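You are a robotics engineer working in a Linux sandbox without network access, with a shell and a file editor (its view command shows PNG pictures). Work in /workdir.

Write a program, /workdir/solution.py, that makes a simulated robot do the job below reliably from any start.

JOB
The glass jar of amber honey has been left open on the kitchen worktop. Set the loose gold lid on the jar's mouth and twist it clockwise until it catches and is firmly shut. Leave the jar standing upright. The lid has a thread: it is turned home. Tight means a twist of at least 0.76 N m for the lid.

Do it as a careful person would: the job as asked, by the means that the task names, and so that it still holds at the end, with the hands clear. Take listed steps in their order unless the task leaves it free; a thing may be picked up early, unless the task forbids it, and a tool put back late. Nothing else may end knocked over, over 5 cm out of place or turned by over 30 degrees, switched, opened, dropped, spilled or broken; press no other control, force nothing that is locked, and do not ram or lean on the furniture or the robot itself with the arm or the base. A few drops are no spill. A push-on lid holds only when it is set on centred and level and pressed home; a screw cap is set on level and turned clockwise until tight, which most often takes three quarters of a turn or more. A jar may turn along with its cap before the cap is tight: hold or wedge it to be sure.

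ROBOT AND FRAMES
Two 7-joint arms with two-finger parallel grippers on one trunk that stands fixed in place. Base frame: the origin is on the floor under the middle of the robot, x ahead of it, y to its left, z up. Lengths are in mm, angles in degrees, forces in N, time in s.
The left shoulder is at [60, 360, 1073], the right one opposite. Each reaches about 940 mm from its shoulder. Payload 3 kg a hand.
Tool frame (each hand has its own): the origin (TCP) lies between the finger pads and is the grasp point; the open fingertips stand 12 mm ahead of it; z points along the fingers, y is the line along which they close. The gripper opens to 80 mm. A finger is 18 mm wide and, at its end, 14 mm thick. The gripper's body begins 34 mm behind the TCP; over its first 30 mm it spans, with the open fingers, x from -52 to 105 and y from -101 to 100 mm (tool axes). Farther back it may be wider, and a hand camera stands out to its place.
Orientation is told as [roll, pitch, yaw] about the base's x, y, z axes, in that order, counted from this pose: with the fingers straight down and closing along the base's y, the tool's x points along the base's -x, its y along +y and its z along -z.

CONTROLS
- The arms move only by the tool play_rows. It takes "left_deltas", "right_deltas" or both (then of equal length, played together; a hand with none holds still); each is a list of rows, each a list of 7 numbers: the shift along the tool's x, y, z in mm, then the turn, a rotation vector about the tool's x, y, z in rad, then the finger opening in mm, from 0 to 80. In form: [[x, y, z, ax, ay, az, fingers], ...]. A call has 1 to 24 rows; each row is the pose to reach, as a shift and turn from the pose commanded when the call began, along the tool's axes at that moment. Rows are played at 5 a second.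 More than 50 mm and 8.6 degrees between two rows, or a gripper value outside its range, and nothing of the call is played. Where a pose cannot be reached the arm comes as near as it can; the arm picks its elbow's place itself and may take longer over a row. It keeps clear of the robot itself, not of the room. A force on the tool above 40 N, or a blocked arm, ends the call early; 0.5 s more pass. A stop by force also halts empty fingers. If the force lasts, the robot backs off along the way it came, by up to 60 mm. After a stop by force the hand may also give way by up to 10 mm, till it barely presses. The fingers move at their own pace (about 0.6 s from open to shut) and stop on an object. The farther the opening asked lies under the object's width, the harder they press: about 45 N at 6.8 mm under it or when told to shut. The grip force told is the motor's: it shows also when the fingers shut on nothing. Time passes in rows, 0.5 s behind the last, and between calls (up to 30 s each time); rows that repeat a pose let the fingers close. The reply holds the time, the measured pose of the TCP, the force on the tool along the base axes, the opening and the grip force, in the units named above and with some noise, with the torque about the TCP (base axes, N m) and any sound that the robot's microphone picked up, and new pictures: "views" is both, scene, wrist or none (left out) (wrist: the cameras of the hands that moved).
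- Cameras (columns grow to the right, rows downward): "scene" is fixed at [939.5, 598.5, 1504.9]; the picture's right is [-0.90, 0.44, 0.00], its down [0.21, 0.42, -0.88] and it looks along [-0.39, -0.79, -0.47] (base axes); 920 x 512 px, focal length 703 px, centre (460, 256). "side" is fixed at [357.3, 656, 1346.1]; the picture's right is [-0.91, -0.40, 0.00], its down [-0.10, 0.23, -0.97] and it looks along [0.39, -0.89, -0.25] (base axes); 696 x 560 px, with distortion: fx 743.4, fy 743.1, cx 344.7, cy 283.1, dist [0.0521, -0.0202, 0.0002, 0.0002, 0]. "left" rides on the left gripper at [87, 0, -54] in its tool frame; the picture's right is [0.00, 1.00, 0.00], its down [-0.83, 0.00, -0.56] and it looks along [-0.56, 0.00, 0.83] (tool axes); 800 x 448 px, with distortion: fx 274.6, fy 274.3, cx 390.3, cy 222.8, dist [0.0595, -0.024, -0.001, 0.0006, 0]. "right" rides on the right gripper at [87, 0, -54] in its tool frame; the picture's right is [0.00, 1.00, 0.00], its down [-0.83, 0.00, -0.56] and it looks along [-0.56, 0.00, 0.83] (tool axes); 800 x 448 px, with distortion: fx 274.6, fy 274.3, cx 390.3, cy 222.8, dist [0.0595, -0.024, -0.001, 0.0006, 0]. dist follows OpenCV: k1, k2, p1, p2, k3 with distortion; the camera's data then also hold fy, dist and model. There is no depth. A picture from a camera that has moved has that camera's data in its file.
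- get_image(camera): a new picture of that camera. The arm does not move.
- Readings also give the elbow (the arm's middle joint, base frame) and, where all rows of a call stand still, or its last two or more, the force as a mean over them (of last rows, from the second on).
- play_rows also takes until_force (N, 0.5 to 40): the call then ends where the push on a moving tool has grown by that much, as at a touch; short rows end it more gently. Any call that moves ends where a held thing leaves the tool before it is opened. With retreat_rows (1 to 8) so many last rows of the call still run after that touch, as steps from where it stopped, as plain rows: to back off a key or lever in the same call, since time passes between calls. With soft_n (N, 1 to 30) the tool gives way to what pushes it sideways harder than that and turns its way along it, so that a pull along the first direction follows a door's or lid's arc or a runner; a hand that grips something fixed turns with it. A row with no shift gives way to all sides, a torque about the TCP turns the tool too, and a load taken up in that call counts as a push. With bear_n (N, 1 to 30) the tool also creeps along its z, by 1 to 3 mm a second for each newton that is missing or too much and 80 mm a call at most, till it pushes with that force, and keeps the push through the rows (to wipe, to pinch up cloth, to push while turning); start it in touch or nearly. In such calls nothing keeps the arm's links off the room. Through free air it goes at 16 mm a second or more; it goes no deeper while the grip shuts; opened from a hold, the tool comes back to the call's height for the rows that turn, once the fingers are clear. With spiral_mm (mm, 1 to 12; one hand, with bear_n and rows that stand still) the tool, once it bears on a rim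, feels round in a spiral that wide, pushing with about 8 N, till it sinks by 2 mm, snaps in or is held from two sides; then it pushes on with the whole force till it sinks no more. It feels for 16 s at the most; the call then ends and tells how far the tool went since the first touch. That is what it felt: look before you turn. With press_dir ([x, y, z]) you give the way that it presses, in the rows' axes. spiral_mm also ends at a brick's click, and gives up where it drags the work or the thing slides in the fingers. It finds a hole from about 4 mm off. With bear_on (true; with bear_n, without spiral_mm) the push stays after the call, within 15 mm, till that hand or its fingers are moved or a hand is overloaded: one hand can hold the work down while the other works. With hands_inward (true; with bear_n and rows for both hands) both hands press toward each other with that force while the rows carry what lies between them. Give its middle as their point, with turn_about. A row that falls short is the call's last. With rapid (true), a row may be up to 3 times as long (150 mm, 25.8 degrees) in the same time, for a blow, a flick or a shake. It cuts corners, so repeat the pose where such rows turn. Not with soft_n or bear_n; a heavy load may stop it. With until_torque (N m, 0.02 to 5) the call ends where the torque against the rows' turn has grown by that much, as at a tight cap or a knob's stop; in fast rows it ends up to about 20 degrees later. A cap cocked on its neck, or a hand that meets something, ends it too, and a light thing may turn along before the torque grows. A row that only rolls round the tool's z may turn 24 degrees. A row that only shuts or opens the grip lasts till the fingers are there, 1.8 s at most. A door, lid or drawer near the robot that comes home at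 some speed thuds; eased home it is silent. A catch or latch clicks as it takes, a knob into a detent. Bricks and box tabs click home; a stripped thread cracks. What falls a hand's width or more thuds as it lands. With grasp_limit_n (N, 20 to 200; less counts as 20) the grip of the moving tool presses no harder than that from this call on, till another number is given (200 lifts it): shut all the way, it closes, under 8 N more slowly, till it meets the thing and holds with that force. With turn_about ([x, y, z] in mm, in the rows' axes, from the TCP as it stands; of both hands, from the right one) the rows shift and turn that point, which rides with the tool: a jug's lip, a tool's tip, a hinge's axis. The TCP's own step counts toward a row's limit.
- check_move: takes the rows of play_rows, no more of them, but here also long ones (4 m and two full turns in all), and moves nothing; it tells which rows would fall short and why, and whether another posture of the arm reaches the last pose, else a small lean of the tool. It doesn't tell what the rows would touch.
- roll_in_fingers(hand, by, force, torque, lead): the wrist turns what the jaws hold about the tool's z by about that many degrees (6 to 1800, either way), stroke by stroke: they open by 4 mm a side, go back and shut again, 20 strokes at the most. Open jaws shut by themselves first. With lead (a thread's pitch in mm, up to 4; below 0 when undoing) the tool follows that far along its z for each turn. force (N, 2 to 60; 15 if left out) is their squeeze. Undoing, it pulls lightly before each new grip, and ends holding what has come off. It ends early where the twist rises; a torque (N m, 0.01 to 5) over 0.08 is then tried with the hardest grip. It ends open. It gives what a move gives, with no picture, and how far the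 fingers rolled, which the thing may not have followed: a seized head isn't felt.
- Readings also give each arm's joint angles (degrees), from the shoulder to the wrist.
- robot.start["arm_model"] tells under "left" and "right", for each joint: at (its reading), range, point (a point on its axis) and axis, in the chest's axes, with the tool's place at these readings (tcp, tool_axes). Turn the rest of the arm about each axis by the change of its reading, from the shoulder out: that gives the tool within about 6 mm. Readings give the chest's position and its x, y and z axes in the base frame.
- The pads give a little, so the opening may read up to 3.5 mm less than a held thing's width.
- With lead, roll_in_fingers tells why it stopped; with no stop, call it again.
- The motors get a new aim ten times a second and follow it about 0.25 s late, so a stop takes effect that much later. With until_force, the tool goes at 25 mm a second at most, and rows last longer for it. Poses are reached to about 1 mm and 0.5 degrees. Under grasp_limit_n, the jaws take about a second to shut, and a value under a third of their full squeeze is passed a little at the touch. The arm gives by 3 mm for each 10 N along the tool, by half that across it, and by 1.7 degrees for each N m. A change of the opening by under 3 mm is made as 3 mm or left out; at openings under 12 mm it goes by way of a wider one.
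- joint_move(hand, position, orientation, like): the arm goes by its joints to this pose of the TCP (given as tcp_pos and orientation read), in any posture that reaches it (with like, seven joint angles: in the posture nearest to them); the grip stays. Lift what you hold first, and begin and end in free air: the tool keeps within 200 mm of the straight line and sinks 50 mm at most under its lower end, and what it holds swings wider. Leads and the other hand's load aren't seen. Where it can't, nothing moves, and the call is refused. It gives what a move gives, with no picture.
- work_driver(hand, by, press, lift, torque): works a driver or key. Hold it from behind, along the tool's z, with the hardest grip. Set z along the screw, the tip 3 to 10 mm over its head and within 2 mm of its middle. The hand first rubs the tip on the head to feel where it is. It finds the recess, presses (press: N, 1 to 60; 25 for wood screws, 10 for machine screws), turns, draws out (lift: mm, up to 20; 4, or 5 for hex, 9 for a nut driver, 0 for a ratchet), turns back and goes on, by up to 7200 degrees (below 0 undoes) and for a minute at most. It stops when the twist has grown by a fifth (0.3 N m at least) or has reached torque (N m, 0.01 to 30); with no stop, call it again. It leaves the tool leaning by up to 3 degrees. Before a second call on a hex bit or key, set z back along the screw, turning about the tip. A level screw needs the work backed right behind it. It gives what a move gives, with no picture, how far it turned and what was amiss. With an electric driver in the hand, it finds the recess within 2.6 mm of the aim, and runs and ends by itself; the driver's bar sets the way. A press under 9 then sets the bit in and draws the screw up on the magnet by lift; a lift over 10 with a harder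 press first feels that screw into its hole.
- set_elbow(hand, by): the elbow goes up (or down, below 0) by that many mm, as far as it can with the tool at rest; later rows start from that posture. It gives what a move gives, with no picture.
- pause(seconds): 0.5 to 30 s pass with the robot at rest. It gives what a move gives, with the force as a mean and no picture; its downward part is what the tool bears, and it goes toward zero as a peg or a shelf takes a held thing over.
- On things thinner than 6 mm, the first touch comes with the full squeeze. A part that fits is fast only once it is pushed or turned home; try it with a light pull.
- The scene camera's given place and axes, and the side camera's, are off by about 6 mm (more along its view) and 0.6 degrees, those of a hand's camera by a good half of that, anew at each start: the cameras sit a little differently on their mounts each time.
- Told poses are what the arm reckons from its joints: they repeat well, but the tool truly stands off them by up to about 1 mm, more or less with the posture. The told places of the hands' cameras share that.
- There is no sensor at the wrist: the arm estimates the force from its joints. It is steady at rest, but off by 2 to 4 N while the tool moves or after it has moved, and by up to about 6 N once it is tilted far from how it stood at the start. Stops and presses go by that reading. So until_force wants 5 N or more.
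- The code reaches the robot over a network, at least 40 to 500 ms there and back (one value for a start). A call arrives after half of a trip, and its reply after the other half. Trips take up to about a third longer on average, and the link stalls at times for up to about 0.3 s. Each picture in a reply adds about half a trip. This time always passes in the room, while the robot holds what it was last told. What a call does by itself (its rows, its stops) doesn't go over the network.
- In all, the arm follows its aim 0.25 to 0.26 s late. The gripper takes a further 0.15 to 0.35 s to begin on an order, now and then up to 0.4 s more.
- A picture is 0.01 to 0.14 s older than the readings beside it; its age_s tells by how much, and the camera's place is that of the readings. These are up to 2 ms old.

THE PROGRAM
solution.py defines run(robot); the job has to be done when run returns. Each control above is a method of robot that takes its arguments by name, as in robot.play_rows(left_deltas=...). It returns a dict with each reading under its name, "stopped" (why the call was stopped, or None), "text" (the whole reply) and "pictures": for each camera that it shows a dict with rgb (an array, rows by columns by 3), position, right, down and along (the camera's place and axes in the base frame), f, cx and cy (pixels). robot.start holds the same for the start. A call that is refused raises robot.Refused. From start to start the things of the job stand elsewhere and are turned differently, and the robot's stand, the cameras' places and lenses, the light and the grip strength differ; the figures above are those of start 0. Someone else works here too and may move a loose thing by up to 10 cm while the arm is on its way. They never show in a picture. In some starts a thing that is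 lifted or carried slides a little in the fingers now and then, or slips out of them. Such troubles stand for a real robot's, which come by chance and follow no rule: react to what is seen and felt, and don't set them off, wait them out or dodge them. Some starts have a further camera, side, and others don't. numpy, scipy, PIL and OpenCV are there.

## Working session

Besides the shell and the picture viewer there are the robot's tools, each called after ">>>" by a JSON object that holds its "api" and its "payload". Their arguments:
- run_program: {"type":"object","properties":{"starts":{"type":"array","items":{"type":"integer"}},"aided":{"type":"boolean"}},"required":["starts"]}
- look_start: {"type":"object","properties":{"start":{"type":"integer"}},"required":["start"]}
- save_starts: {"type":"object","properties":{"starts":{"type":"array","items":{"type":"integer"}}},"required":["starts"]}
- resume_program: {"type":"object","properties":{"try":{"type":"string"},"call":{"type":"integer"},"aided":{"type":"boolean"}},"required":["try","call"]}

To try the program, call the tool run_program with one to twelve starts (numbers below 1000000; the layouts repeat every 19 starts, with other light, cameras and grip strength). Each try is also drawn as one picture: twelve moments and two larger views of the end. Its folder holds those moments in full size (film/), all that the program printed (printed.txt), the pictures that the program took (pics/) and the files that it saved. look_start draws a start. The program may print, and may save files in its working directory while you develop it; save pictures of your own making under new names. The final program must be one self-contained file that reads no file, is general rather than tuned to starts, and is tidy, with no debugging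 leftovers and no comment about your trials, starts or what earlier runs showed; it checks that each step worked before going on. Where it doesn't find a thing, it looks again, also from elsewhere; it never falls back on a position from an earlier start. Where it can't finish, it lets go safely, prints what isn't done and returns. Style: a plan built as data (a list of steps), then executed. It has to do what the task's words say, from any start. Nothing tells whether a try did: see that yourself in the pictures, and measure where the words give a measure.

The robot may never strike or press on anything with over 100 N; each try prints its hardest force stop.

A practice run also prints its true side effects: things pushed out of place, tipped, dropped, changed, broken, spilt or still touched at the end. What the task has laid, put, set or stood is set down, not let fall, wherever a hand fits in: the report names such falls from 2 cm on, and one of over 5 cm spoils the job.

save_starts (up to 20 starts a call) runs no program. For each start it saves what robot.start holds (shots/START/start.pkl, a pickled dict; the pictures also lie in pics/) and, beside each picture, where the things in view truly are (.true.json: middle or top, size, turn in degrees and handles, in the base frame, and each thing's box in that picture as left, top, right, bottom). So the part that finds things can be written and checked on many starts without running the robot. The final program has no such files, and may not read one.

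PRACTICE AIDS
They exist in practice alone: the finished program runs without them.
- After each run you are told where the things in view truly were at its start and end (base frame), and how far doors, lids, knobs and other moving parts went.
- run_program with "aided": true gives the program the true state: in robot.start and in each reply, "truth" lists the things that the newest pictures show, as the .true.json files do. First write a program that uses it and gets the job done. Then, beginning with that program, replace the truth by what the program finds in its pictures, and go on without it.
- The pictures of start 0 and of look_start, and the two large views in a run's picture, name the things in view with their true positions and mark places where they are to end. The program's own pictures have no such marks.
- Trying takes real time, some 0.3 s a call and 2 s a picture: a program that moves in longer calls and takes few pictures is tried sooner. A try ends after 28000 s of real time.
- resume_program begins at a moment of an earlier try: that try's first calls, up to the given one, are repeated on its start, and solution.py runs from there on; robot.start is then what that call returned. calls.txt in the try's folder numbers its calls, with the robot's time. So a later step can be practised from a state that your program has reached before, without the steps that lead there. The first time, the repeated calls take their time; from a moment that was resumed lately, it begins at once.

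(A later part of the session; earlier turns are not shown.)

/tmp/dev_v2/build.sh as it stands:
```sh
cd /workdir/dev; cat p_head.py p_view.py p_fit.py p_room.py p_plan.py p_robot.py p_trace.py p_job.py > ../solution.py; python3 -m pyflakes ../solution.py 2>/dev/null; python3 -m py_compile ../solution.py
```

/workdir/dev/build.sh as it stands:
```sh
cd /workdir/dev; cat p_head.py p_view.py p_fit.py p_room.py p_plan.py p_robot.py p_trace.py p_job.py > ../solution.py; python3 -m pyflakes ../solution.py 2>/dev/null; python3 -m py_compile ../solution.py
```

```bash
cd /workdir; grep -v SEE runs/023_start10/trace.txt | grep -E 'right|==|Could|TEXT' | cut -c1-230 | sed -e 's/Tz [^w]*w/w/' -e 's/F \[[^]]*\]//' | head -100
```

```text
== take the hands clear
== survey the worktop
     2.2 right [ 499.8 -170.1 1250.    -0.2   10. ] err [-0.2 -0.1  0.  -0.2  0. ]  w 80.1 0.0 E [  22 -351 1397] J [ 11 -21  11 116   0  75  22] 
     8.0 right [ 700.1 -199.9 1210.4   85.2   -0.3] err [ 0.1  0.1 -0.2  0.2 -0.3]  w 80.1 0.0 E [ 243 -320 1340] J [ 10  20   5  70  -2  90 -70] 
    12.8 right [ 810.4 -149.6 1206.2  195.1  -35.3] err [ 0.4  0.4  0.6  0.1 -0.3]  w 80.1 0.0 E [ 257 -335 1333] J [  -1   23   21   81  -13   42 -172] 
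    19.0 right [ 608.1 -235.6 1186.6   42.9   13.9] err [38.1 14.4 11.  17.9 -6.1]  w 80.1 0.1 E [ 101 -350 1397] J [  7  -7   4 113   9  62 -36] 
    20.5 right [ 569.9 -249.4 1176.1   25.    20. ] err [-0.1  0.6  0.5 -0.   0. ]  w 80.1 0.1 E [  40 -353 1399] J [  5 -18   6 128   8  50 -19] 
survey 909.5613248770438 575.0 {'left': array([ 1.7, -0.4,  2.6,  0. , -0.2,  0.1]), 'right': array([ 4.3,  2.6, -2.8, -0.5,  0.1,  0.4])}
== find the jar and the lid
== choose where to work
layout Layout(lid_carry=None, jar_carry=Carry(hand='right', grip=array([ 728. ,  -92.3, 1004.6,    0. ,    0. ]), route=[array([ 0.,  0., 18.]), array([-41.5,  11.1,  18. ]), array([-83. ,  22.3,  18. ])]), hold=array([ 643.7,  -7
== bring the lid within reach of the left hand
== bring the jar within reach of both hands
    37.2 right [ 728.3  -92.  1083.9   -0.    -0.3] err [ 0.3  0.3 -0.7 -0.  -0.3]  w 80.1 0.1 E [ 292 -293 1292] J [11 34 16 70 -9 78 26] 
Could not bring the jar within reach of both hands: the jar is not where it should be
== take the hands clear
    38.4 right [ 728.2  -92.  1084.2   -0.    -0.2] err [-0.1  0.   0.3  0.   0.1]  w 80.1 0.1 E [ 292 -293 1293] J [11 34 16 70 -9 78 26] 
    41.6 right [ 574.8 -249.8 1179.9   24.9   20. ] err [-0.2  0.2  0.3 -0.1  0. ]  w 80.1 0.0 E [  44 -354 1399] J [  5 -17   5 127   8  51 -18] 
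== survey the worktop
    44.0 right [ 499.6 -170.  1249.8    0.1   10. ] err [-0.4  0.  -0.2  0.1  0. ]  w 80.1 0.0 E [  17 -338 1396] J [  4 -21  17 116   3  75  20] 
    49.5 right [ 700.7 -235.5 1210.4   85.     0.1] err [ 0.7 -0.5 -0.4  0.   0.1]  w 80.1 0.1 E [ 238 -336 1346] J [  3  19  10  73  -3  89 -72] 
    54.5 right [ 775.1 -149.7 1207.2  195.1  -35.2] err [ 0.1  0.3  1.4  0.1 -0.2]  w 80.1 0.0 E [ 224 -340 1354] J [  -5   17   25   91  -12   39 -171] 
    60.5 right [ 609.2 -245.7 1184.9   42.7   14. ] err [39.2  4.3  9.1 17.7 -6. ]  w 80.1 0.1 E [ 100 -348 1397] J [  1  -8   8 114  10  63 -37] 
    62.0 right [ 569.4 -249.6 1176.2   25.2   20.2] err [-0.6  0.4  0.4  0.2  0.2]  w 80.1 0.0 E [  38 -345 1398] J [  0 -18  10 128  11  50 -21] 
    63.7 right [ 569.5 -249.6 1176.    25.3   20.1] err [0. 0. 0. 0. 0.]  w 80.1 0.0 E [  40 -358 1399] J [  8 -18   3 129   7  50 -18] 
survey 909.7944998078457 575.0 {'left': array([ 1.8, -0.3,  2.3,  0. , -0.2,  0.1]), 'right': array([ 4.5,  2.7, -3. , -0.5,  0.1,  0.4])}
== find the jar and the lid
== choose where to work
layout Layout(lid_carry=None, jar_carry=Carry(hand='right', grip=array([ 757.6,  -52.5, 1006.2,    0. ,   10. ]), route=[array([ 0.,  0., 18.]), array([-56.3,  -8.7,  18. ]), array([-112.6,  -17.5,   18. ])]), hold=array([644.6, -
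== bring the lid within reach of the left hand
== bring the jar within reach of both hands
    79.7 right [ 744.3  -52.1 1085.4   -0.1   10.1] err [ 0.6  0.4  0.4 -0.1  0.1]  w 80.1 0.0 E [ 287 -281 1294] J [ 14  33  16  73 -15  67  32] 
    84.9 right [ 758.3  -52.2 1005.9   -0.1   10.1] err [-0.2 -0.1 -0.3 -0.1  0.1]  w 80.1 0.1 E [ 306 -277 1271] J [ 14  38  15  76 -16  59  32] 
    86.4 right [ 758.4  -52.3 1006.2   -0.1   10. ] err [ 0.1 -0.1  0.3  0.  -0.1]  w 52.3 35.7 E [ 307 -277 1271] J [ 14  38  15  76 -16  59  32] 
    89.7 right [ 644.9  -70.6 1023.7   -0.1   10. ] err [-0.1 -0.6 -0.5 -0.1  0. ]  w 52.3 35.9 E [ 218 -303 1353] J [ 11  17  17 107 -12  49  35] 
    91.4 right [ 645.5  -69.7 1006.3   -0.1   10. ] err [ 0.5  0.3  0.1 -0.1  0. ]  w 52.3 36.0 E [ 225 -302 1349] J [ 12  18  17 108 -13  47  36] 
    92.8 right [ 645.2  -69.8 1006.8    0.2   10.2] err [-0.3 -0.1  0.5  0.3  0.2]  w 80.1 0.1 E [ 224 -301 1349] J [ 12  18  17 108 -14  47  36] 
    95.8 right [ 575.  -250.1 1180.3   24.9   19.9] err [ 0.  -0.1  0.5 -0.1 -0.1]  w 80.1 0.0 E [  46 -357 1399] J [  7 -17   3 127   8  51 -18] 
== hold the jar
   102.1 right [ 595.  -154.4 1156.6  -94.8  -81.7] err [-42.7  -0.5  46.8   0.2   0.3]  w 80.1 0.1 E [ 145 -357 1388] J [ -2   0   4 125  87  80  56] 
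   103.4 right [ 637.9 -153.5 1108.6  -95.3  -82.2] err [ 0.2  0.4 -1.2 -0.3 -0.2]  w 80.1 0.1 E [ 201 -359 1368] J [ -2  11   4 118  88  79  52] 
   105.4 right [ 637.8 -153.8  972.2  -94.7  -82. ] err [ 0.1  0.1  0.6  0.3 -0. ]  w 80.1 0.0 E [ 269 -362 1324] J [ -2  25   5 117  89  78  38] 
   109.8 right [643.4 -90.6 962.8 -95.  -81.8] err [ 0.1 -0.5  0.2 -0.   0.2]  w 80.1 0.0 E [ 279 -342 1315] J [  2  28   8 115  94  72  38] 
   111.6 right [644.8 -74.7 960.  -94.9 -82. ] err [ 0.2  0.3 -0.1  0.1 -0. ]  w 80.1 0.0 E [ 283 -337 1311] J [  3  29   9 114  95  71  37] 
   113.7 right [645.  -74.6 960.3 -95.  -82.1] err [ 0.2  0.1  0.3 -0.1 -0.1]  w 69.2 36.0 E [ 283 -337 1311] J [  3  29   9 114  95  71  38] 
== bring the lid over the jar
Could not bring the lid over the jar: the lid has been moved
== take the hands clear
   123.1 right [645.4 -74.6 959.3 -95.4 -81.9] err [-0.2  0.  -1.1 -0.5  0.2]  w 80.1 0.0 E [ 283 -337 1311] J [  3  29   9 114  95  71  38] 
   128.6 right [ 575.3 -213.7 1179.3  -21.8  -20. ] err [  0.3  36.3  -0.5 -46.8 -40. ]  w 80.1 0.1 E [ 175 -341 1378] J [ 3  6  9 93 10 98 34] 
   131.3 right [ 575.4 -249.8 1180.2   24.9   20. ] err [ 0.4  0.2  0.4 -0.1  0. ]  w 80.1 0.1 E [  45 -355 1399] J [  6 -17   4 127   8  51 -18] 
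== survey the worktop
   133.6 right [ 499.8 -170.3 1250.5   -0.2   10.1] err [-0.2 -0.3  0.5 -0.2  0.1]  w 80.1 0.1 E [  17 -340 1396] J [  4 -21  17 116   3  75  20] 
   139.2 right [ 698.5 -269.3 1210.3   85.4   -0.4] err [ 0.5  0.7 -0.7  0.4 -0.4]  w 80.1 0.0 E [ 229 -342 1352] J [  2  17   7  76  -2  88 -76] 
   144.0 right [ 740.  -150.1 1207.   194.7  -35.3] err [ 0.  -0.1  1.  -0.3 -0.3]  w 80.1 0.0 E [ 189 -335 1372] J [  -2   10   20  100   -8   36 -172] 
   150.0 right [ 607.6 -256.3 1186.5   43.    13.8] err [39.6 -6.3 10.5 18.  -6.2]  w 80.1 0.0 E [  97 -349 1397] J [  1  -8   7 114  10  63 -39] 
   151.4 right [ 567.  -250.4 1175.8   25.    20. ] err [-1.  -0.4 -0.2  0.  -0. ]  w 80.1 0.0 E [  36 -346 1398] J [  0 -19  10 129  11  51 -20] 
   154.4 right [ 567.5 -250.4 1175.5   25.    20. ] err [0. 0. 0. 0. 0.]  w 80.1 0.1 E [  39 -359 1399] J [  8 -18   3 129   7  50 -18] 
survey 909.8308983931859 575.0 {'left': array([ 1.9, -0.2,  2.4,  0. , -0.2,  0.1]), 'right': array([ 4.6,  2.7, -3. , -0.5,  0.1,  0.4])}
== find the jar and the lid
== choose where to work
== bring the lid within reach of the left hand
== bring the jar within reach of both hands
== hold the jar
   171.7 right [ 596.1 -153.5 1156.5  -95.1  -82.2] err [-42.4  -0.1  46.7  -0.1  -0.2]  w 80.1 0.0 E [ 145 -357 1388] J [ -2   0   4 125  88  80  56] 
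   173.0 right [ 638.7 -153.5 1109.9  -94.9  -81.6] err [ 0.2 -0.1  0.1  0.1  0.4]  w 80.1 0.0 E [ 201 -359 1368] J [ -2  11   4 118  87  79  52] 
   175.0 right [ 638.2 -152.7  972.   -94.9  -82.1] err [-0.3  0.7  0.3  0.1 -0.1]  w 80.1 0.1 E [ 269 -361 1324] J [ -2  25   4 117  89  78  38] 
   179.4 right [645.2 -89.6 962.6 -94.9 -82. ] err [-0.3 -0.  -0.   0.1 -0. ]  w 80.1 0.1 E [ 281 -341 1313] J [  2  28   8 114  94  72  38] 
   181.2 right [646.7 -74.1 959.8 -94.9 -82. ] err [ 0.2  0.1 -0.   0.1 -0. ]  w 80.1 0.1 E [ 284 -336 1310] J [  3  29   9 113  95  71  38] 
   182.9 right [646.4 -73.9 959.8 -95.2 -82.2] err [-0.3  0.2  0.  -0.3 -0.2]  w 68.9 35.8 E [ 283 -336 1310] J [  3  29   9 114  95  71  37] 
== bring the lid over the jar
== set the lid on the mouth
== see that the lid sits level
== turn the lid until it catches
== tighten the lid
== let go of the jar
   292.1 right [646.2 -74.2 959.9 -96.1 -82. ] err [ 0.   0.   0.  -0.1 -0. ]  w 80.1 0.1 E [ 282 -336 1312] J [  3  29   9 114  96  70  37] 
   297.6 right [ 575.5 -215.6 1179.7  -16.9  -15.7] err [  0.5  34.4  -0.1 -41.9 -35.7]  w 80.1 0.0 E [ 164 -340 1382] J [ 3  4 10 95  7 94 30] 
   300.0 right [ 575.  -250.4 1180.2   24.8   20.3] err [ 0.  -0.4  0.4 -0.2  0.3]  w 80.1 0.1 E [  44 -356 1399] J [  6 -17   4 127   8  51 -18] 
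== see that the shut jar stands
```

View /workdir/runs/023_start10/film.png

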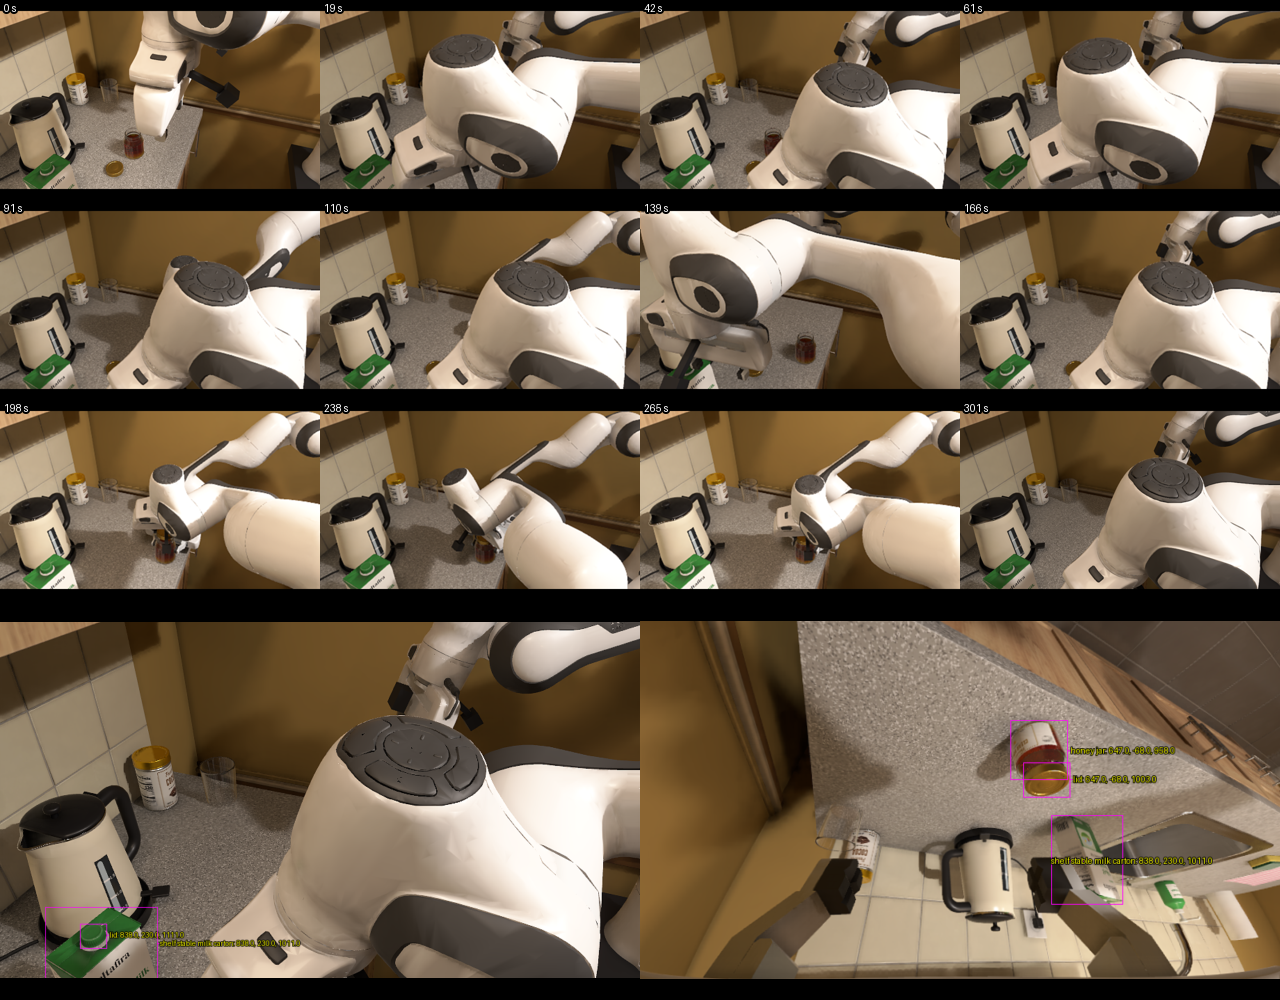

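```bash
cd /workdir/dev; sh build.sh; grep -c truth ../solution.py; cat sumry.py show.sh
```

```text
2
import sys,glob,re,os,numpy as np
for d in sorted(glob.glob(f'/workdir/runs/{sys.argv[1]}*')):
    T=open(d+'/trace.txt').read().split('\n'); ly=[];jy=[];sure={}
    for l in T:
        m=re.search(r"SEE (\w+) (\S+) .*sure ([\d.]+) .*yaw (-?[\d.]+|None)",l)
        if m: sure.setdefault(m[1]+m[2],[]).append(float(m[3]))
    tw=' '.join(l.split()[1] if l.startswith('twist') else '|'+l.split()[2]+'|' for l in T if l.startswith(('twist','released')))
    g=[float(m[1]) for l in T for m in [re.search(r'w 5[6-9]\.\d (\d\d\.\d)',l)] if m]
    F=max([np.linalg.norm([float(x) for x in m[1].split()]) for l in T for m in [re.search(r' F \[([^\]]*)\]',l)] if m])
    print(os.path.basename(d),'grip',round(np.median(g)) if g else None,'Fmax',round(F),{k:min(v) for k,v in sure.items()},'\n     ',tw[-150:])
    for l in T:
        if l.startswith('Could') or ('TEXT' in l): print('      ',l[:200])
#!/bin/sh
# usage: show.sh run-prefix [pattern]
for d in /workdir/runs/$1*; do echo "#### $d $(tail -n 4 $d/trace.txt | grep -m1 -oE '^ +[0-9]+\.[0-9]')"; grep -E "${2:-SEE (see|done)|twist|released|Could|TEXT}" $d/trace.txt | cut -c1-190 | awk '/^twist/{printf "%s ", $2; next} {print}'; done
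```

>>> {"api": "run_program", "payload": {"starts": [200,201,202,203,204,205,206,207,208,209,210,211]}}

```text
start 200: the program ran to its end; ended at 172 s after 88 calls; force stops 0; side effects: none; picture: runs/024_start200/film.png
truly, at the start (base frame, mm): honey jar middle [757.0, -52.0, 958.0], turned 19.0 degrees; lid middle [838.0, 230.0, 1111.0], turned -100.0 degrees; shelf stable milk carton middle [838.0, 230.0, 1011.0], turned -100.0 degrees; lid middle [786.0, 40.0, 917.0], turned 90.0 degrees
truly, at the end (base frame, mm): honey jar middle [646.0, -70.0, 958.0], turned 14.0 degrees; lid middle [646.0, -70.0, 1003.0], turned 124.0 degrees; lid middle [838.0, 230.0, 1111.0], turned -100.0 degrees; shelf stable milk carton middle [838.0, 230.0, 1011.0], turned -100.0 degrees
truly, parts that move: kettle lid turns from 0 (shut) to 82 (open) degrees: -0 at the start, -0 to -0 on the way, -0 at the end; kettle switch turns from 0 (shut) to 14 (open) degrees: 0 at the start, 0 to 0 on the way, 0 at the end
The jar stands upright, and its lid is shut with a twist of 1.00 N m.

start 201: the program ran to its end; ended at 179 s after 88 calls; force stops 0; side effects: none; picture: runs/024_start201/film.png
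truly, at the start (base frame, mm): honey jar middle [835.0, -115.0, 958.0], turned 15.0 degrees; lid middle [838.0, 180.0, 1111.0], turned -100.0 degrees; lid middle [730.0, 125.0, 917.0], turned 90.0 degrees; shelf stable milk carton middle [838.0, 180.0, 1011.0], turned -100.0 degrees
truly, at the end (base frame, mm): honey jar middle [704.0, -70.0, 958.0], turned 15.0 degrees; lid middle [838.0, 180.0, 1111.0], turned -100.0 degrees; lid middle [704.0, -70.0, 1003.0], turned 128.0 degrees; shelf stable milk carton middle [838.0, 180.0, 1011.0], turned -100.0 degrees; tumbler middle [950.0, -245.0, 956.0], turned 90.0 degrees
truly, parts that move: kettle switch turns from 0 (shut) to 14 (open) degrees: 0 at the start, 0 to 0 on the way, 0 at the end; kettle lid turns from 0 (shut) to 82 (open) degrees: -0 at the start, -0 to -0 on the way, -0 at the end
The jar stands upright, and its lid is shut with a twist of 1.27 N m.

start 202: the program ran to its end; ended at 230 s after 112 calls; force stops 0; side effects: none; picture: runs/024_start202/film.png
truly, at the start (base frame, mm): honey jar middle [843.0, -86.0, 958.0], turned 28.0 degrees; lid middle [888.0, 230.0, 1111.0], turned -100.0 degrees
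truly, at the end (base frame, mm): honey jar middle [695.0, -70.0, 958.0], turned 26.0 degrees; lid middle [695.0, -70.0, 1003.0], turned 120.0 degrees; lid middle [888.0, 230.0, 1111.0], turned -100.0 degrees; shelf stable milk carton middle [888.0, 230.0, 1011.0], turned -100.0 degrees
truly, parts that move: kettle lid turns from 0 (shut) to 82 (open) degrees: -0 at the start, -0 to -0 on the way, -0 at the end; kettle switch turns from 0 (shut) to 14 (open) degrees: 0 at the start, 0 to 0 on the way, 0 at the end
Could not bring the jar within reach of both hands: the move was stopped: stopped in row 11 (right hand): the held thing left the tool; the commanded pose is now the measured one.
The jar stands upright, and its lid is shut with a twist of 1.17 N m.

start 203: the program ran to its end; ended at 185 s after 97 calls; force stops 0; side effects: none; picture: runs/024_start203/film.png
truly, at the start (base frame, mm): honey jar middle [748.0, -163.0, 958.0], turned -29.0 degrees; lid middle [788.0, 230.0, 1111.0], turned -100.0 degrees; shelf stable milk carton middle [788.0, 230.0, 1011.0], turned -100.0 degrees; lid middle [680.0, 90.0, 917.0], turned 90.0 degrees
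truly, at the end (base frame, mm): honey jar middle [650.0, -71.0, 958.0], turned -31.0 degrees; lid middle [788.0, 230.0, 1111.0], turned -100.0 degrees; lid middle [650.0, -71.0, 1003.0], turned 131.0 degrees; shelf stable milk carton middle [788.0, 230.0, 1011.0], turned -100.0 degrees
truly, parts that move: wall cupboard light button slides from 0 (shut) to 2 (open) mm: -0 at the start, -0 to -0 on the way, -0 at the end; kettle lid turns from 0 (shut) to 82 (open) degrees: -0 at the start, -0 to -0 on the way, -0 at the end; kettle switch turns from 0 (shut) to 14 (open) degrees: 0 at the start, 0 to 0 on the way, 0 at the end
The jar stands upright, and its lid is shut with a twist of 1.29 N m.

start 204: the program ran to its end; ended at 172 s after 85 calls; force stops 0; side effects: none; picture: runs/024_start204/film.png
truly, at the start (base frame, mm): honey jar middle [755.0, -7.0, 958.0], turned -153.0 degrees; lid middle [738.0, 230.0, 1111.0], turned -100.0 degrees; shelf stable milk carton middle [738.0, 230.0, 1011.0], turned -100.0 degrees; lid middle [571.0, 40.0, 917.0], turned 90.0 degrees; kettle lid middle [928.0, 65.0, 1125.0], turned to -0.0 degrees (shut 0.0, open 82.0); tumbler middle [791.0, -330.0, 956.0], turned 90.0 degrees; kettle switch middle [831.0, 13.0, 948.0], turned to 0.0 degrees (shut 0.0, open 14.0)
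truly, at the end (base frame, mm): honey jar middle [605.0, -70.0, 958.0], turned -154.0 degrees; lid middle [738.0, 230.0, 1111.0], turned -100.0 degrees; lid middle [605.0, -70.0, 1003.0], turned -167.0 degrees; shelf stable milk carton middle [738.0, 230.0, 1011.0], turned -100.0 degrees; tumbler middle [791.0, -330.0, 956.0], turned 90.0 degrees
truly, parts that move: kettle lid turns from 0 (shut) to 82 (open) degrees: -0 at the start, -0 to -0 on the way, -0 at the end; kettle switch turns from 0 (shut) to 14 (open) degrees: 0 at the start, 0 to 0 on the way, 0 at the end; kitchen unit cupboard door turns from 0 (shut) to 94 (open) degrees: 0 at the start, 0 to 0 on the way, 0 at the end
The jar stands upright, and its lid is shut with a twist of 1.25 N m.

start 205: the program ran to its end; ended at 173 s after 99 calls; force stops 0; side effects: none; picture: runs/024_start205/film.png
truly, at the start (base frame, mm): honey jar middle [881.0, -119.0, 958.0], turned -112.0 degrees; lid middle [838.0, 230.0, 1111.0], turned -100.0 degrees; shelf stable milk carton middle [838.0, 230.0, 1011.0], turned -100.0 degrees; lid middle [730.0, 86.0, 917.0], turned 90.0 degrees; wall cupboard light button middle [933.0, 400.0, 1406.0], slid to -0.0 (shut 0.0, open 2.0); tumbler middle [950.0, -284.0, 956.0], turned 90.0 degrees
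truly, at the end (base frame, mm): honey jar middle [706.0, -69.0, 958.0], turned -112.0 degrees; lid middle [838.0, 230.0, 1111.0], turned -100.0 degrees; lid middle [706.0, -69.0, 1003.0], turned 159.0 degrees; shelf stable milk carton middle [838.0, 230.0, 1011.0], turned -100.0 degrees; tumbler middle [950.0, -284.0, 956.0], turned 90.0 degrees; wall cupboard light button middle [933.0, 400.0, 1406.0], slid to -0.0 (shut 0.0, open 2.0)
truly, parts that move: wall cupboard light button slides from 0 (shut) to 2 (open) mm: -0 at the start, -0 to -0 on the way, -0 at the end; kettle lid turns from 0 (shut) to 82 (open) degrees: -0 at the start, -0 to -0 on the way, -0 at the end; kettle switch turns from 0 (shut) to 14 (open) degrees: 0 at the start, 0 to 0 on the way, 0 at the end
The jar stands upright, and its lid is shut with a twist of 1.32 N m.

start 206: the program ran to its end; ended at 194 s after 91 calls; force stops 0; side effects: none; picture: runs/024_start206/film.png
truly, at the start (base frame, mm): honey jar middle [851.0, -103.0, 958.0], turned 118.0 degrees; lid middle [838.0, 230.0, 1111.0], turned -100.0 degrees; shelf stable milk carton middle [838.0, 230.0, 1011.0], turned -100.0 degrees; lid middle [730.0, 143.0, 917.0], turned 90.0 degrees; kettle lid middle [1029.0, 65.0, 1125.0], turned to -0.0 degrees (shut 0.0, open 82.0)
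truly, at the end (base frame, mm): honey jar middle [704.0, -67.0, 958.0], turned 112.0 degrees; lid middle [838.0, 230.0, 1111.0], turned -100.0 degrees; lid middle [704.0, -67.0, 1003.0], turned 137.0 degrees; shelf stable milk carton middle [838.0, 230.0, 1011.0], turned -100.0 degrees; tumbler middle [950.0, -227.0, 956.0], turned 90.0 degrees
truly, parts that move: kettle lid turns from 0 (shut) to 82 (open) degrees: -0 at the start, -0 to -0 on the way, -0 at the end; kettle switch turns from 0 (shut) to 14 (open) degrees: 0 at the start, 0 to 0 on the way, 0 at the end
The jar stands upright, and its lid is shut with a twist of 1.05 N m.

start 207: the program ran to its end; ended at 249 s after 113 calls; force stops 0; side effects: none; picture: runs/024_start207/film.png
truly, at the start (base frame, mm): honey jar middle [801.0, -155.0, 958.0], turned -11.0 degrees; lid middle [888.0, 230.0, 1111.0], turned -100.0 degrees; shelf stable milk carton middle [888.0, 230.0, 1011.0], turned -100.0 degrees; lid middle [861.0, 40.0, 917.0], turned 90.0 degrees
truly, at the end (base frame, mm): honey jar middle [696.0, -72.0, 958.0], turned -21.0 degrees; lid middle [696.0, -72.0, 1003.0], turned 123.0 degrees; lid middle [888.0, 230.0, 1111.0], turned -100.0 degrees; shelf stable milk carton middle [888.0, 230.0, 1011.0], turned -100.0 degrees
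truly, parts that move: kettle lid turns from 0 (shut) to 82 (open) degrees: -0 at the start, -0 to -0 on the way, -0 at the end; kettle switch turns from 0 (shut) to 14 (open) degrees: 0 at the start, 0 to 0 on the way, 0 at the end
Could not bring the jar within reach of both hands: the move was stopped: stopped in row 6 (right hand): the held thing left the tool; the commanded pose is now the measured one.
The jar stands upright, and its lid is shut with a twist of 1.22 N m.

start 208: the program ran to its end; ended at 178 s after 92 calls; force stops 0; side effects: none; picture: runs/024_start208/film.png
truly, at the start (base frame, mm): honey jar middle [626.0, -100.0, 958.0], turned 106.0 degrees; lid middle [738.0, 230.0, 1111.0], turned -100.0 degrees; shelf stable milk carton middle [738.0, 230.0, 1011.0], turned -100.0 degrees; tumbler middle [751.0, -330.0, 956.0], turned 90.0 degrees; kettle lid middle [929.0, 65.0, 1125.0], turned to -0.0 degrees (shut 0.0, open 82.0); lid middle [879.0, -270.0, 1030.0], turned -80.0 degrees; cocoa tin middle [879.0, -270.0, 973.0], turned -80.0 degrees; lid middle [531.0, 40.0, 917.0], turned 90.0 degrees; kettle switch middle [831.0, 12.0, 948.0], turned to 0.0 degrees (shut 0.0, open 14.0); kettle middle [928.0, 37.0, 1024.0], turned -90.0 degrees; kettle plug middle [1073.0, 350.0, 1103.0], turned -90.0 degrees
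truly, at the end (base frame, mm): honey jar middle [579.0, -70.0, 958.0], turned 98.0 degrees; lid middle [738.0, 230.0, 1111.0], turned -100.0 degrees; lid middle [579.0, -70.0, 1003.0], turned -176.0 degrees; shelf stable milk carton middle [738.0, 230.0, 1011.0], turned -100.0 degrees; tumbler middle [751.0, -330.0, 956.0], turned 90.0 degrees; lid middle [879.0, -270.0, 1030.0], turned -80.0 degrees
truly, parts that move: kettle lid turns from 0 (shut) to 82 (open) degrees: -0 at the start, -0 to -0 on the way, -0 at the end; kettle switch turns from 0 (shut) to 14 (open) degrees: 0 at the start, 0 to 0 on the way, 0 at the end; kitchen unit cupboard door turns from 0 (shut) to 94 (open) degrees: 0 at the start, 0 to 0 on the way, 0 at the end
The jar stands upright, and its lid is shut with a twist of 1.20 N m.

start 209: the program ran to its end; ended at 182 s after 90 calls; force stops 0; side effects: none; picture: runs/024_start209/film.png
truly, at the start (base frame, mm): honey jar middle [755.0, -74.0, 958.0], turned 10.0 degrees; lid middle [888.0, 230.0, 1111.0], turned -100.0 degrees; shelf stable milk carton middle [888.0, 230.0, 1011.0], turned -100.0 degrees; lid middle [822.0, 40.0, 917.0], turned 90.0 degrees
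truly, at the end (base frame, mm): honey jar middle [695.0, -70.0, 958.0], turned 9.0 degrees; lid middle [695.0, -70.0, 1003.0], turned 132.0 degrees; lid middle [888.0, 230.0, 1111.0], turned -100.0 degrees; shelf stable milk carton middle [888.0, 230.0, 1011.0], turned -100.0 degrees
truly, parts that move: kettle lid turns from 0 (shut) to 82 (open) degrees: -0 at the start, -0 to -0 on the way, -0 at the end; kettle switch turns from 0 (shut) to 14 (open) degrees: 0 at the start, 0 to 0 on the way, 0 at the end; kitchen unit cupboard door turns from 0 (shut) to 94 (open) degrees: 0 at the start, 0 to 0 on the way, 0 at the end
The jar stands upright, and its lid is shut with a twist of 1.23 N m.

start 210: the program ran to its end; ended at 203 s after 90 calls; force stops 0; side effects: none; picture: runs/024_start210/film.png
truly, at the start (base frame, mm): honey jar middle [726.0, -59.0, 958.0], turned -179.0 degrees; lid middle [838.0, 230.0, 1111.0], turned -100.0 degrees; shelf stable milk carton middle [838.0, 230.0, 1011.0], turned -100.0 degrees; lid middle [730.0, 106.0, 917.0], turned 90.0 degrees
truly, at the end (base frame, mm): honey jar middle [727.0, -54.0, 958.0], turned 169.0 degrees; lid middle [838.0, 230.0, 1111.0], turned -100.0 degrees; lid middle [727.0, -54.0, 1003.0], turned 131.0 degrees; shelf stable milk carton middle [838.0, 230.0, 1011.0], turned -100.0 degrees; tumbler middle [950.0, -264.0, 956.0], turned 90.0 degrees
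truly, parts that move: kettle lid turns from 0 (shut) to 82 (open) degrees: -0 at the start, -0 to -0 on the way, -0 at the end; kettle switch turns from 0 (shut) to 14 (open) degrees: 0 at the start, 0 to 0 on the way, 0 at the end
The jar stands upright, and its lid is shut with a twist of 1.29 N m.

start 211: the program ran to its end; ended at 178 s after 89 calls; force stops 0; side effects: none; picture: runs/024_start211/film.png
truly, at the start (base frame, mm): honey jar middle [799.0, -131.0, 958.0], turned -152.0 degrees; lid middle [838.0, 180.0, 1111.0], turned -100.0 degrees; shelf stable milk carton middle [838.0, 180.0, 1011.0], turned -100.0 degrees; lid middle [730.0, 71.0, 917.0], turned 90.0 degrees; kettle lid middle [1028.0, 15.0, 1125.0], turned to -0.0 degrees (shut 0.0, open 82.0); kettle switch middle [931.0, -37.0, 948.0], turned to 0.0 degrees (shut 0.0, open 14.0)
truly, at the end (base frame, mm): honey jar middle [647.0, -70.0, 958.0], turned -154.0 degrees; lid middle [647.0, -70.0, 1003.0], turned 120.0 degrees; lid middle [838.0, 180.0, 1111.0], turned -100.0 degrees; shelf stable milk carton middle [838.0, 180.0, 1011.0], turned -100.0 degrees; tumbler middle [950.0, -299.0, 956.0], turned 90.0 degrees
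truly, parts that move: kettle lid turns from 0 (shut) to 82 (open) degrees: -0 at the start, -0 to -0 on the way, -0 at the end; kettle switch turns from 0 (shut) to 14 (open) degrees: 0 at the start, 0 to 0 on the way, 0 at the end
The jar stands upright, and its lid is shut with a twist of 1.17 N m.
```

```bash
cd /workdir/dev; python3 sumry.py 024_
```

```text
024_start200 grip 36 Fmax 9 {'findjar': 0.65, 'findlid': 0.92, 'seejar': 0.51, "seejar's": 0.9, 'seelid': 0.84, 'donelid': 0.84} 
      0.49 0.75 0.88 0.92 1.07 0.97 0.89 |1.0|
024_start201 grip 38 Fmax 9 {'findjar': 0.61, 'findlid': 0.9, 'seejar': 0.54, "seejar's": 0.8, 'seelid': 0.85, 'donelid': 0.83} 
      0.56 0.87 0.87 1.02 1.16 1.28 |1.27|
024_start202 grip 41 Fmax 10 {'findjar': 0.59, 'findlid': 0.92, 'seejar': 0.53, "seejar's": 0.88, 'seelid': 0.83, 'donelid': 0.84} 
      0.64 0.76 0.84 1.01 1.2 |1.17|
       Could not bring the jar within reach of both hands: the move was stopped: stopped in row 11 (right hand): the held thing left the tool; the commanded pose is now the measured one
024_start203 grip 42 Fmax 10 {'findjar': 0.63, 'findlid': 0.93, 'seejar': 0.54, "seejar's": 0.77, 'seelid': 0.84, 'donelid': 0.82} 
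      0.39 0.52 0.52 0.52 0.4 0.5 0.68 0.78 0.91 0.94 1.14 1.29 |1.3|
024_start204 grip 41 Fmax 8 {'findjar': 0.66, 'findlid': 0.91, 'seejar': 0.52, "seejar's": 0.82, 'seelid': 0.85, 'donelid': 0.83} 
      0.5 0.58 0.61 0.82 0.86 0.98 1.23 |1.25|
024_start205 grip 41 Fmax 8 {'findjar': 0.68, 'findlid': 0.92, 'seejar': 0.53, "seejar's": 0.78, 'seelid': 0.85, 'donelid': 0.83} 
      0.5 0.76 0.84 0.96 0.96 0.94 0.87 0.7 0.72 0.38 0.66 0.76 1.05 1.24 |1.32|
024_start206 grip 40 Fmax 7 {'findjar': 0.58, 'findlid': 0.93, 'seejar': 0.5, "seejar's": 0.8, 'seelid': 0.83, 'donelid': 0.83} 
      0.6 0.73 0.74 0.64 0.54 0.36 0.34 0.68 0.8 0.9 1.03 0.47 |1.05|
024_start207 grip 45 Fmax 8 {'findjar': 0.67, 'findlid': 0.88, 'seejar': 0.49, "seejar's": 0.76, 'seelid': 0.82, 'donelid': 0.83} 
      0.62 0.88 0.89 1.05 1.2 |1.22|
       Could not bring the jar within reach of both hands: the move was stopped: stopped in row 6 (right hand): the held thing left the tool; the commanded pose is now the measured one
024_start208 grip 49 Fmax 8 {'findjar': 0.68, 'findlid': 0.89, 'seejar': 0.58, "seejar's": 0.81, 'seelid': 0.85, 'donelid': 0.85} 
      0.51 0.49 0.48 0.4 0.37 0.71 0.9 0.9 0.91 1.03 1.16 |1.2|
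024_start209 grip 49 Fmax 8 {'findjar': 0.63, 'findlid': 0.93, 'seejar': 0.62, "seejar's": 0.89, 'seelid': 0.83, 'donelid': 0.83} 
      0.62 0.82 0.67 0.59 0.41 0.38 0.64 0.66 0.92 1.06 1.18 |1.23|
024_start210 grip 41 Fmax 9 {'findjar': 0.66, 'findlid': 0.88, 'seejar': 0.56, "seejar's": 0.72, 'seelid': 0.84, 'donelid': 0.77} 
      0.6 0.77 0.79 0.73 0.56 0.55 0.44 0.65 0.79 0.68 0.84 0.53 0.52 0.94 1.14 1.25 |1.29|
024_start211 grip 37 Fmax 9 {'findjar': 0.67, 'findlid': 0.91, 'seejar': 0.66, "seejar's": 0.74, 'seelid': 0.84, 'donelid': 0.85} 
      0.48 0.63 0.78 1.01 1.14 1.2 |1.17|
```

```bash
cd /workdir; sed -n '/== bring the lid over/,$p' runs/024_start200/trace.txt | cut -c1-200 | sed -e 's/ E \[.*//' 
```

```text
== bring the lid over the jar
    75.2 left  [ 758.6   46.8 1002.6  -15.1   21.9] err [-0.  -0.  -0.2 -0.1 -0.1] F [-1.2 -0.6  0.5] Tz -0.05 -0.07 w 80.0 0.1
  SEE see lid [787.5  40.8 911.1] sure 0.84 err None tilt None yaw None jaryaw None axis [0. 0.] rel [140.7 110.9   1.9]
    80.1 left  [787.8  40.8 928.3 -15.   21.9] err [ 0.3  0.  -0.3  0.  -0.1] F [-1.2 -0.7  0.6] Tz 0.08 -0.06 w 80.0 0.0
    81.8 left  [787.7  40.8 928.4 -15.   21.9] err [-0.1  0.   0.1  0.   0. ] F [-1.1 -0.7  0.8] Tz 0.09 -0.06 w 57.9 35.8
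    86.2 left  [ 646.   -69.9 1037.1  -80.    22.3] err [-0.7  0.2  0.7  0.   0.4] F [-1.   0.2 -0.1] Tz -0.05 0.01 w 57.6 35.4
== set the lid on the mouth
  SEE see lid [ 646.2  -67.6 1018.1] sure 0.94 err None tilt None yaw None jaryaw None axis [-0.4  2.3] rel [ -0.5   2.5 108.9]
    88.0 left  [ 647.1  -72.  1027.   -79.8   20. ] err [ 0.6  0.4 -0.2  0.2  0. ] F [-1.1  1.   1.8] Tz -0.11 -0.01 w 57.6 34.7
  SEE see lid [ 647.1  -68.9 1008.5] sure 0.93 err None tilt None yaw None jaryaw None axis [-0.   0.3] rel [ 0.4  1.2 99.3]
    89.4 left  [ 647.   -72.8 1027.2  -79.8   20. ] err [0.2 0.2 0.4 0.  0. ] F [-0.9  1.   1.6] Tz -0.12 -0.01 w 57.6 34.9
  SEE see lid [ 646.8  -69.9 1008.6] sure 0.91 err None tilt None yaw None jaryaw None axis [0.  0.4] rel [ 0.1  0.2 99.4]
    91.5 left  [ 646.6  -72.5 1015.5  -79.8   20.1] err [-0.4  0.3  3.8 -0.1  0.1] F [-1.   0.4  1.3] Tz -0.07 0.01 w 57.6 35.6
  SEE see lid [646.7 -69.4 996.9] sure 0.9 err None tilt None yaw None jaryaw None axis [0.2 0.5] rel [-0.1  0.7 87.7]
== see that the lid sits level
    93.0 left  [ 646.7  -72.5 1015.5  -79.8   20.1] err [ 0.1  0.  85.4  0.   0. ] F [-0.6  0.2  1.8] Tz -0.13 0.03 w 57.6 35.3
    94.3 left  [ 646.7  -72.5 1015.5  -79.8   20.1] err [ 0.  0.  0.  0. -0.] F [-0.9  0.6  0.9] Tz -0.07 -0.13 w 71.6 0.2
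  SEE see lid [646.9 -69.1 996.8] sure 0.91 err None tilt None yaw None jaryaw None axis [0.5 0.5] rel [ 0.2  1.  87.6]
== turn the lid until it catches
    96.2 left  [ 647.   -70.2 1007.3  -60.1   21.8] err [ 0.3 -0.1  0.6 -0.1 -0.2] F [-1.1  0.2  0.4] Tz -0.05 -0.07 w 71.6 0.1
    97.9 left  [ 646.8  -70.3 1007.1  -60.1   21.8] err [-0.2 -0.1 -0.2  0.  -0. ] F [-1.4  0.   0.9] Tz -0.02 -0.14 w 58.2 36.3
   102.2 left  [ 646.3  -70.4 1006.3 -129.9   22. ] err [-0.4 -0.3 -0.4  0.1  0. ] F [-6.1  0.7  7.1] Tz -0.08 -0.18 w 58.2 35.9
   103.9 left  [ 646.8  -70.2 1002.9 -129.8   22. ] err [ 0.5  0.2 -3.4  0.1 -0. ] F [-2.6 -1.5  2.2] Tz -0.19 -0.12 w 72.2 0.1
   106.8 left  [ 646.5  -70.2 1007.1  -60.2   21.8] err [-0.2 -0.1  0.4 -0.2 -0.2] F [-0.1 -1.4  0.4] Tz -0.13 -0.19 w 72.2 0.1
   108.3 left  [ 646.7  -70.1 1007.2  -60.3   22. ] err [ 0.2  0.1  0.1 -0.1  0.2] F [-0.3 -0.8  0.3] Tz -0.14 -0.18 w 58.8 36.0
   112.6 left  [ 646.3  -70.4 1006.6 -130.    22. ] err [-0.4 -0.3 -0.1  0.   0. ] F [-3.8  0.7  5.7] Tz -0.02 -0.26 w 58.8 35.6
   114.3 left  [ 646.2  -70.4 1006.5 -130.    22. ] err [-0.1  0.  -0.1  0.   0. ] F [-2.   0.5  0.1] Tz -0.05 -0.19 w 71.8 0.1
   117.1 left  [ 647.5  -70.  1003.3  -60.    21.9] err [ 0.8  0.1 -3.4  0.  -0.1] F [-1.6 -0.1  0.7] Tz -0.13 -0.22 w 71.8 0.0
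   118.6 left  [ 646.5  -70.1 1003.5  -60.    22. ] err [-1.  -0.1  0.2 -0.1  0.1] F [-2.6 -1.4  0.1] Tz -0.04 -0.18 w 58.6 35.9
   122.9 left  [ 646.4  -70.1 1002.5 -129.5   21.9] err [-0.3 -0.  -4.2  0.5 -0.1] F [-6.4 -1.   3.9] Tz -0.07 0.02 w 58.6 36.1
   124.7 left  [ 647.6  -69.4 1000.7 -129.6   21.9] err [ 1.2  0.7 -1.8 -0.1 -0. ] F [-1.1 -1.7  1.1] Tz -0.14 -0.05 w 71.6 0.1
   127.5 left  [ 646.9  -70.8 1006.5  -60.4   22.4] err [ 0.2 -0.7 -0.2 -0.4  0.4] F [-0.6  0.4 -0.1] Tz -0.03 -0.03 w 71.6 0.1
   129.0 left  [ 646.8  -71.  1006.4  -60.4   22.1] err [-0.1 -0.2 -0.1 -0.  -0.3] F [-1.1  0.   0.3] Tz -0.02 -0.08 w 57.9 36.0
   132.2 left  [ 646.3  -70.7 1006.1 -102.6   22.1] err [-0.4 -0.6 -0.6 27.4  0.1] F [-1.8  0.6  0.3] Tz -0.08 0.01 w 57.9 35.7
   133.5 left  [ 646.3  -70.8 1006.1 -102.3   22.1] err [ 0.  -0.1  0.   0.2 -0. ] F [-1.3 -0.2 -0.1] Tz -0.06 0.04 w 71.9 0.2
== tighten the lid
   135.8 left  [ 646.9  -69.8 1006.7  -59.7   22.3] err [ 0.2  0.3 -0.   0.3  0.3] F [-1.1 -0.2 -0.9] Tz 0.0 0.07 w 71.9 0.0
   139.6 left  [ 646.7  -70.2 1006.6  -59.9   22. ] err [-0.2 -0.4 -0.1 -0.  -0.3] F [ 0.  -0.3 -0.9] Tz -0.06 0.03 w 58.8 36.1
   141.0 left  [ 647.   -69.8 1006.6  -61.1   22.3] err [ 0.3  0.4 -0.   1.2  0.3] F [-0.5 -0.5 -0.7] Tz 0.54 -0.39 w 58.8 36.1
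twist 0.49
   142.5 left  [ 647.   -70.1 1006.7  -64.8   22.1] err [ 0.3  0.1  0.1 -0.   0.1] F [ 1.7 -0.3 -0.1] Tz 0.71 -0.74 w 58.8 36.3
twist 0.75
   143.9 left  [ 646.9  -70.3 1006.8  -66.9   21.8] err [ 0.2 -0.1  0.2  0.3 -0.2] F [-0.8  1.7  0. ] Tz 0.84 -0.88 w 58.8 36.8
twist 0.88
   145.4 left  [ 646.2  -69.9 1006.9  -69.6   21.8] err [-0.5  0.3  0.3 -0.1 -0.2] F [-0.5  2.4  0.8] Tz 0.81 -0.98 w 58.8 36.0
twist 0.92
   146.8 left  [ 646.7  -70.1 1006.9  -71.9   22. ] err [-0.   0.1  0.3  0.1 -0. ] F [-2.7  3.3  2.3] Tz 0.95 -1.14 w 58.8 35.8
twist 1.07
   148.3 left  [ 646.4  -69.6 1006.9  -74.4   22.3] err [-0.3  0.6  0.3 -0.   0.3] F [-1.3  3.4  2.2] Tz 0.82 -1.07 w 58.6 35.7
twist 0.97
   149.7 left  [ 647.1  -70.  1007.4  -76.9   22.1] err [ 0.4  0.2  0.8 -0.1  0.1] F [-4.4  6.4  2.8] Tz 0.78 -0.95 w 58.4 35.6
twist 0.89
   151.9 left  [ 647.   -71.2 1005.3  -78.    21.9] err [-0.1 -1.2 -2.1 -1.1 -0.2] F [-0.8  0.7  0.7] Tz 0.02 -0.22 w 72.4 0.0
released 1.07 1.0
  SEE see lid [646.9 -68.  993.7] sure 0.9 err None tilt None yaw None jaryaw None axis [0.5 0.3] rel [ 0.2  2.1 84.5]
== let go of the jar
   155.8 left  [ 646.8  -71.3 1005.5  -78.4   21.8] err [-0.2 -0.1  0.1 -0.4 -0.1] F [-1.   0.1  0.7] Tz -0.03 -0.22 w 80.0 0.1
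   159.8 left  [ 574.6  250.3 1180.6  -24.8   20.1] err [-0.4  0.3 -0.5  0.2  0.1] F [-1.4  0.9  1.9] Tz -0.1 -0.2 w 80.0 0.1
   161.6 left  [ 574.3  250.  1180.4  -24.9   20. ] err [0. 0. 0. 0. 0.] F [-1.8  0.3  1.4] Tz 0.0 -0.25 w 80.0 0.0
   162.9 right [ 645.3  -73.4  959.8 -105.5  -81.5] err [0.  0.  0.  0.1 0. ] F [-1.7 -1.   0.2] Tz -0.01 -0.27 w 80.0 0.0
   168.5 right [ 575.8 -212.7 1180.8  -24.   -18.4] err [  0.8  37.3  -0.3 -49.  -38.4] F [-0.9  0.4 -0.2] Tz -0.01 -0.08 w 80.0 0.0
   171.1 right [ 575.1 -251.1 1181.5   25.1   19.9] err [ 0.1 -1.1  0.4  0.1 -0.1] F [-0.5 -0.1 -2.1] Tz -0.01 -0.12 w 80.0 0.2
== see that the shut jar stands
  SEE done lid [646.1 -68.1 995.4] sure 0.84 err None tilt None yaw None jaryaw None axis [0. 0.] rel [-0.7  2.  86.2]
```

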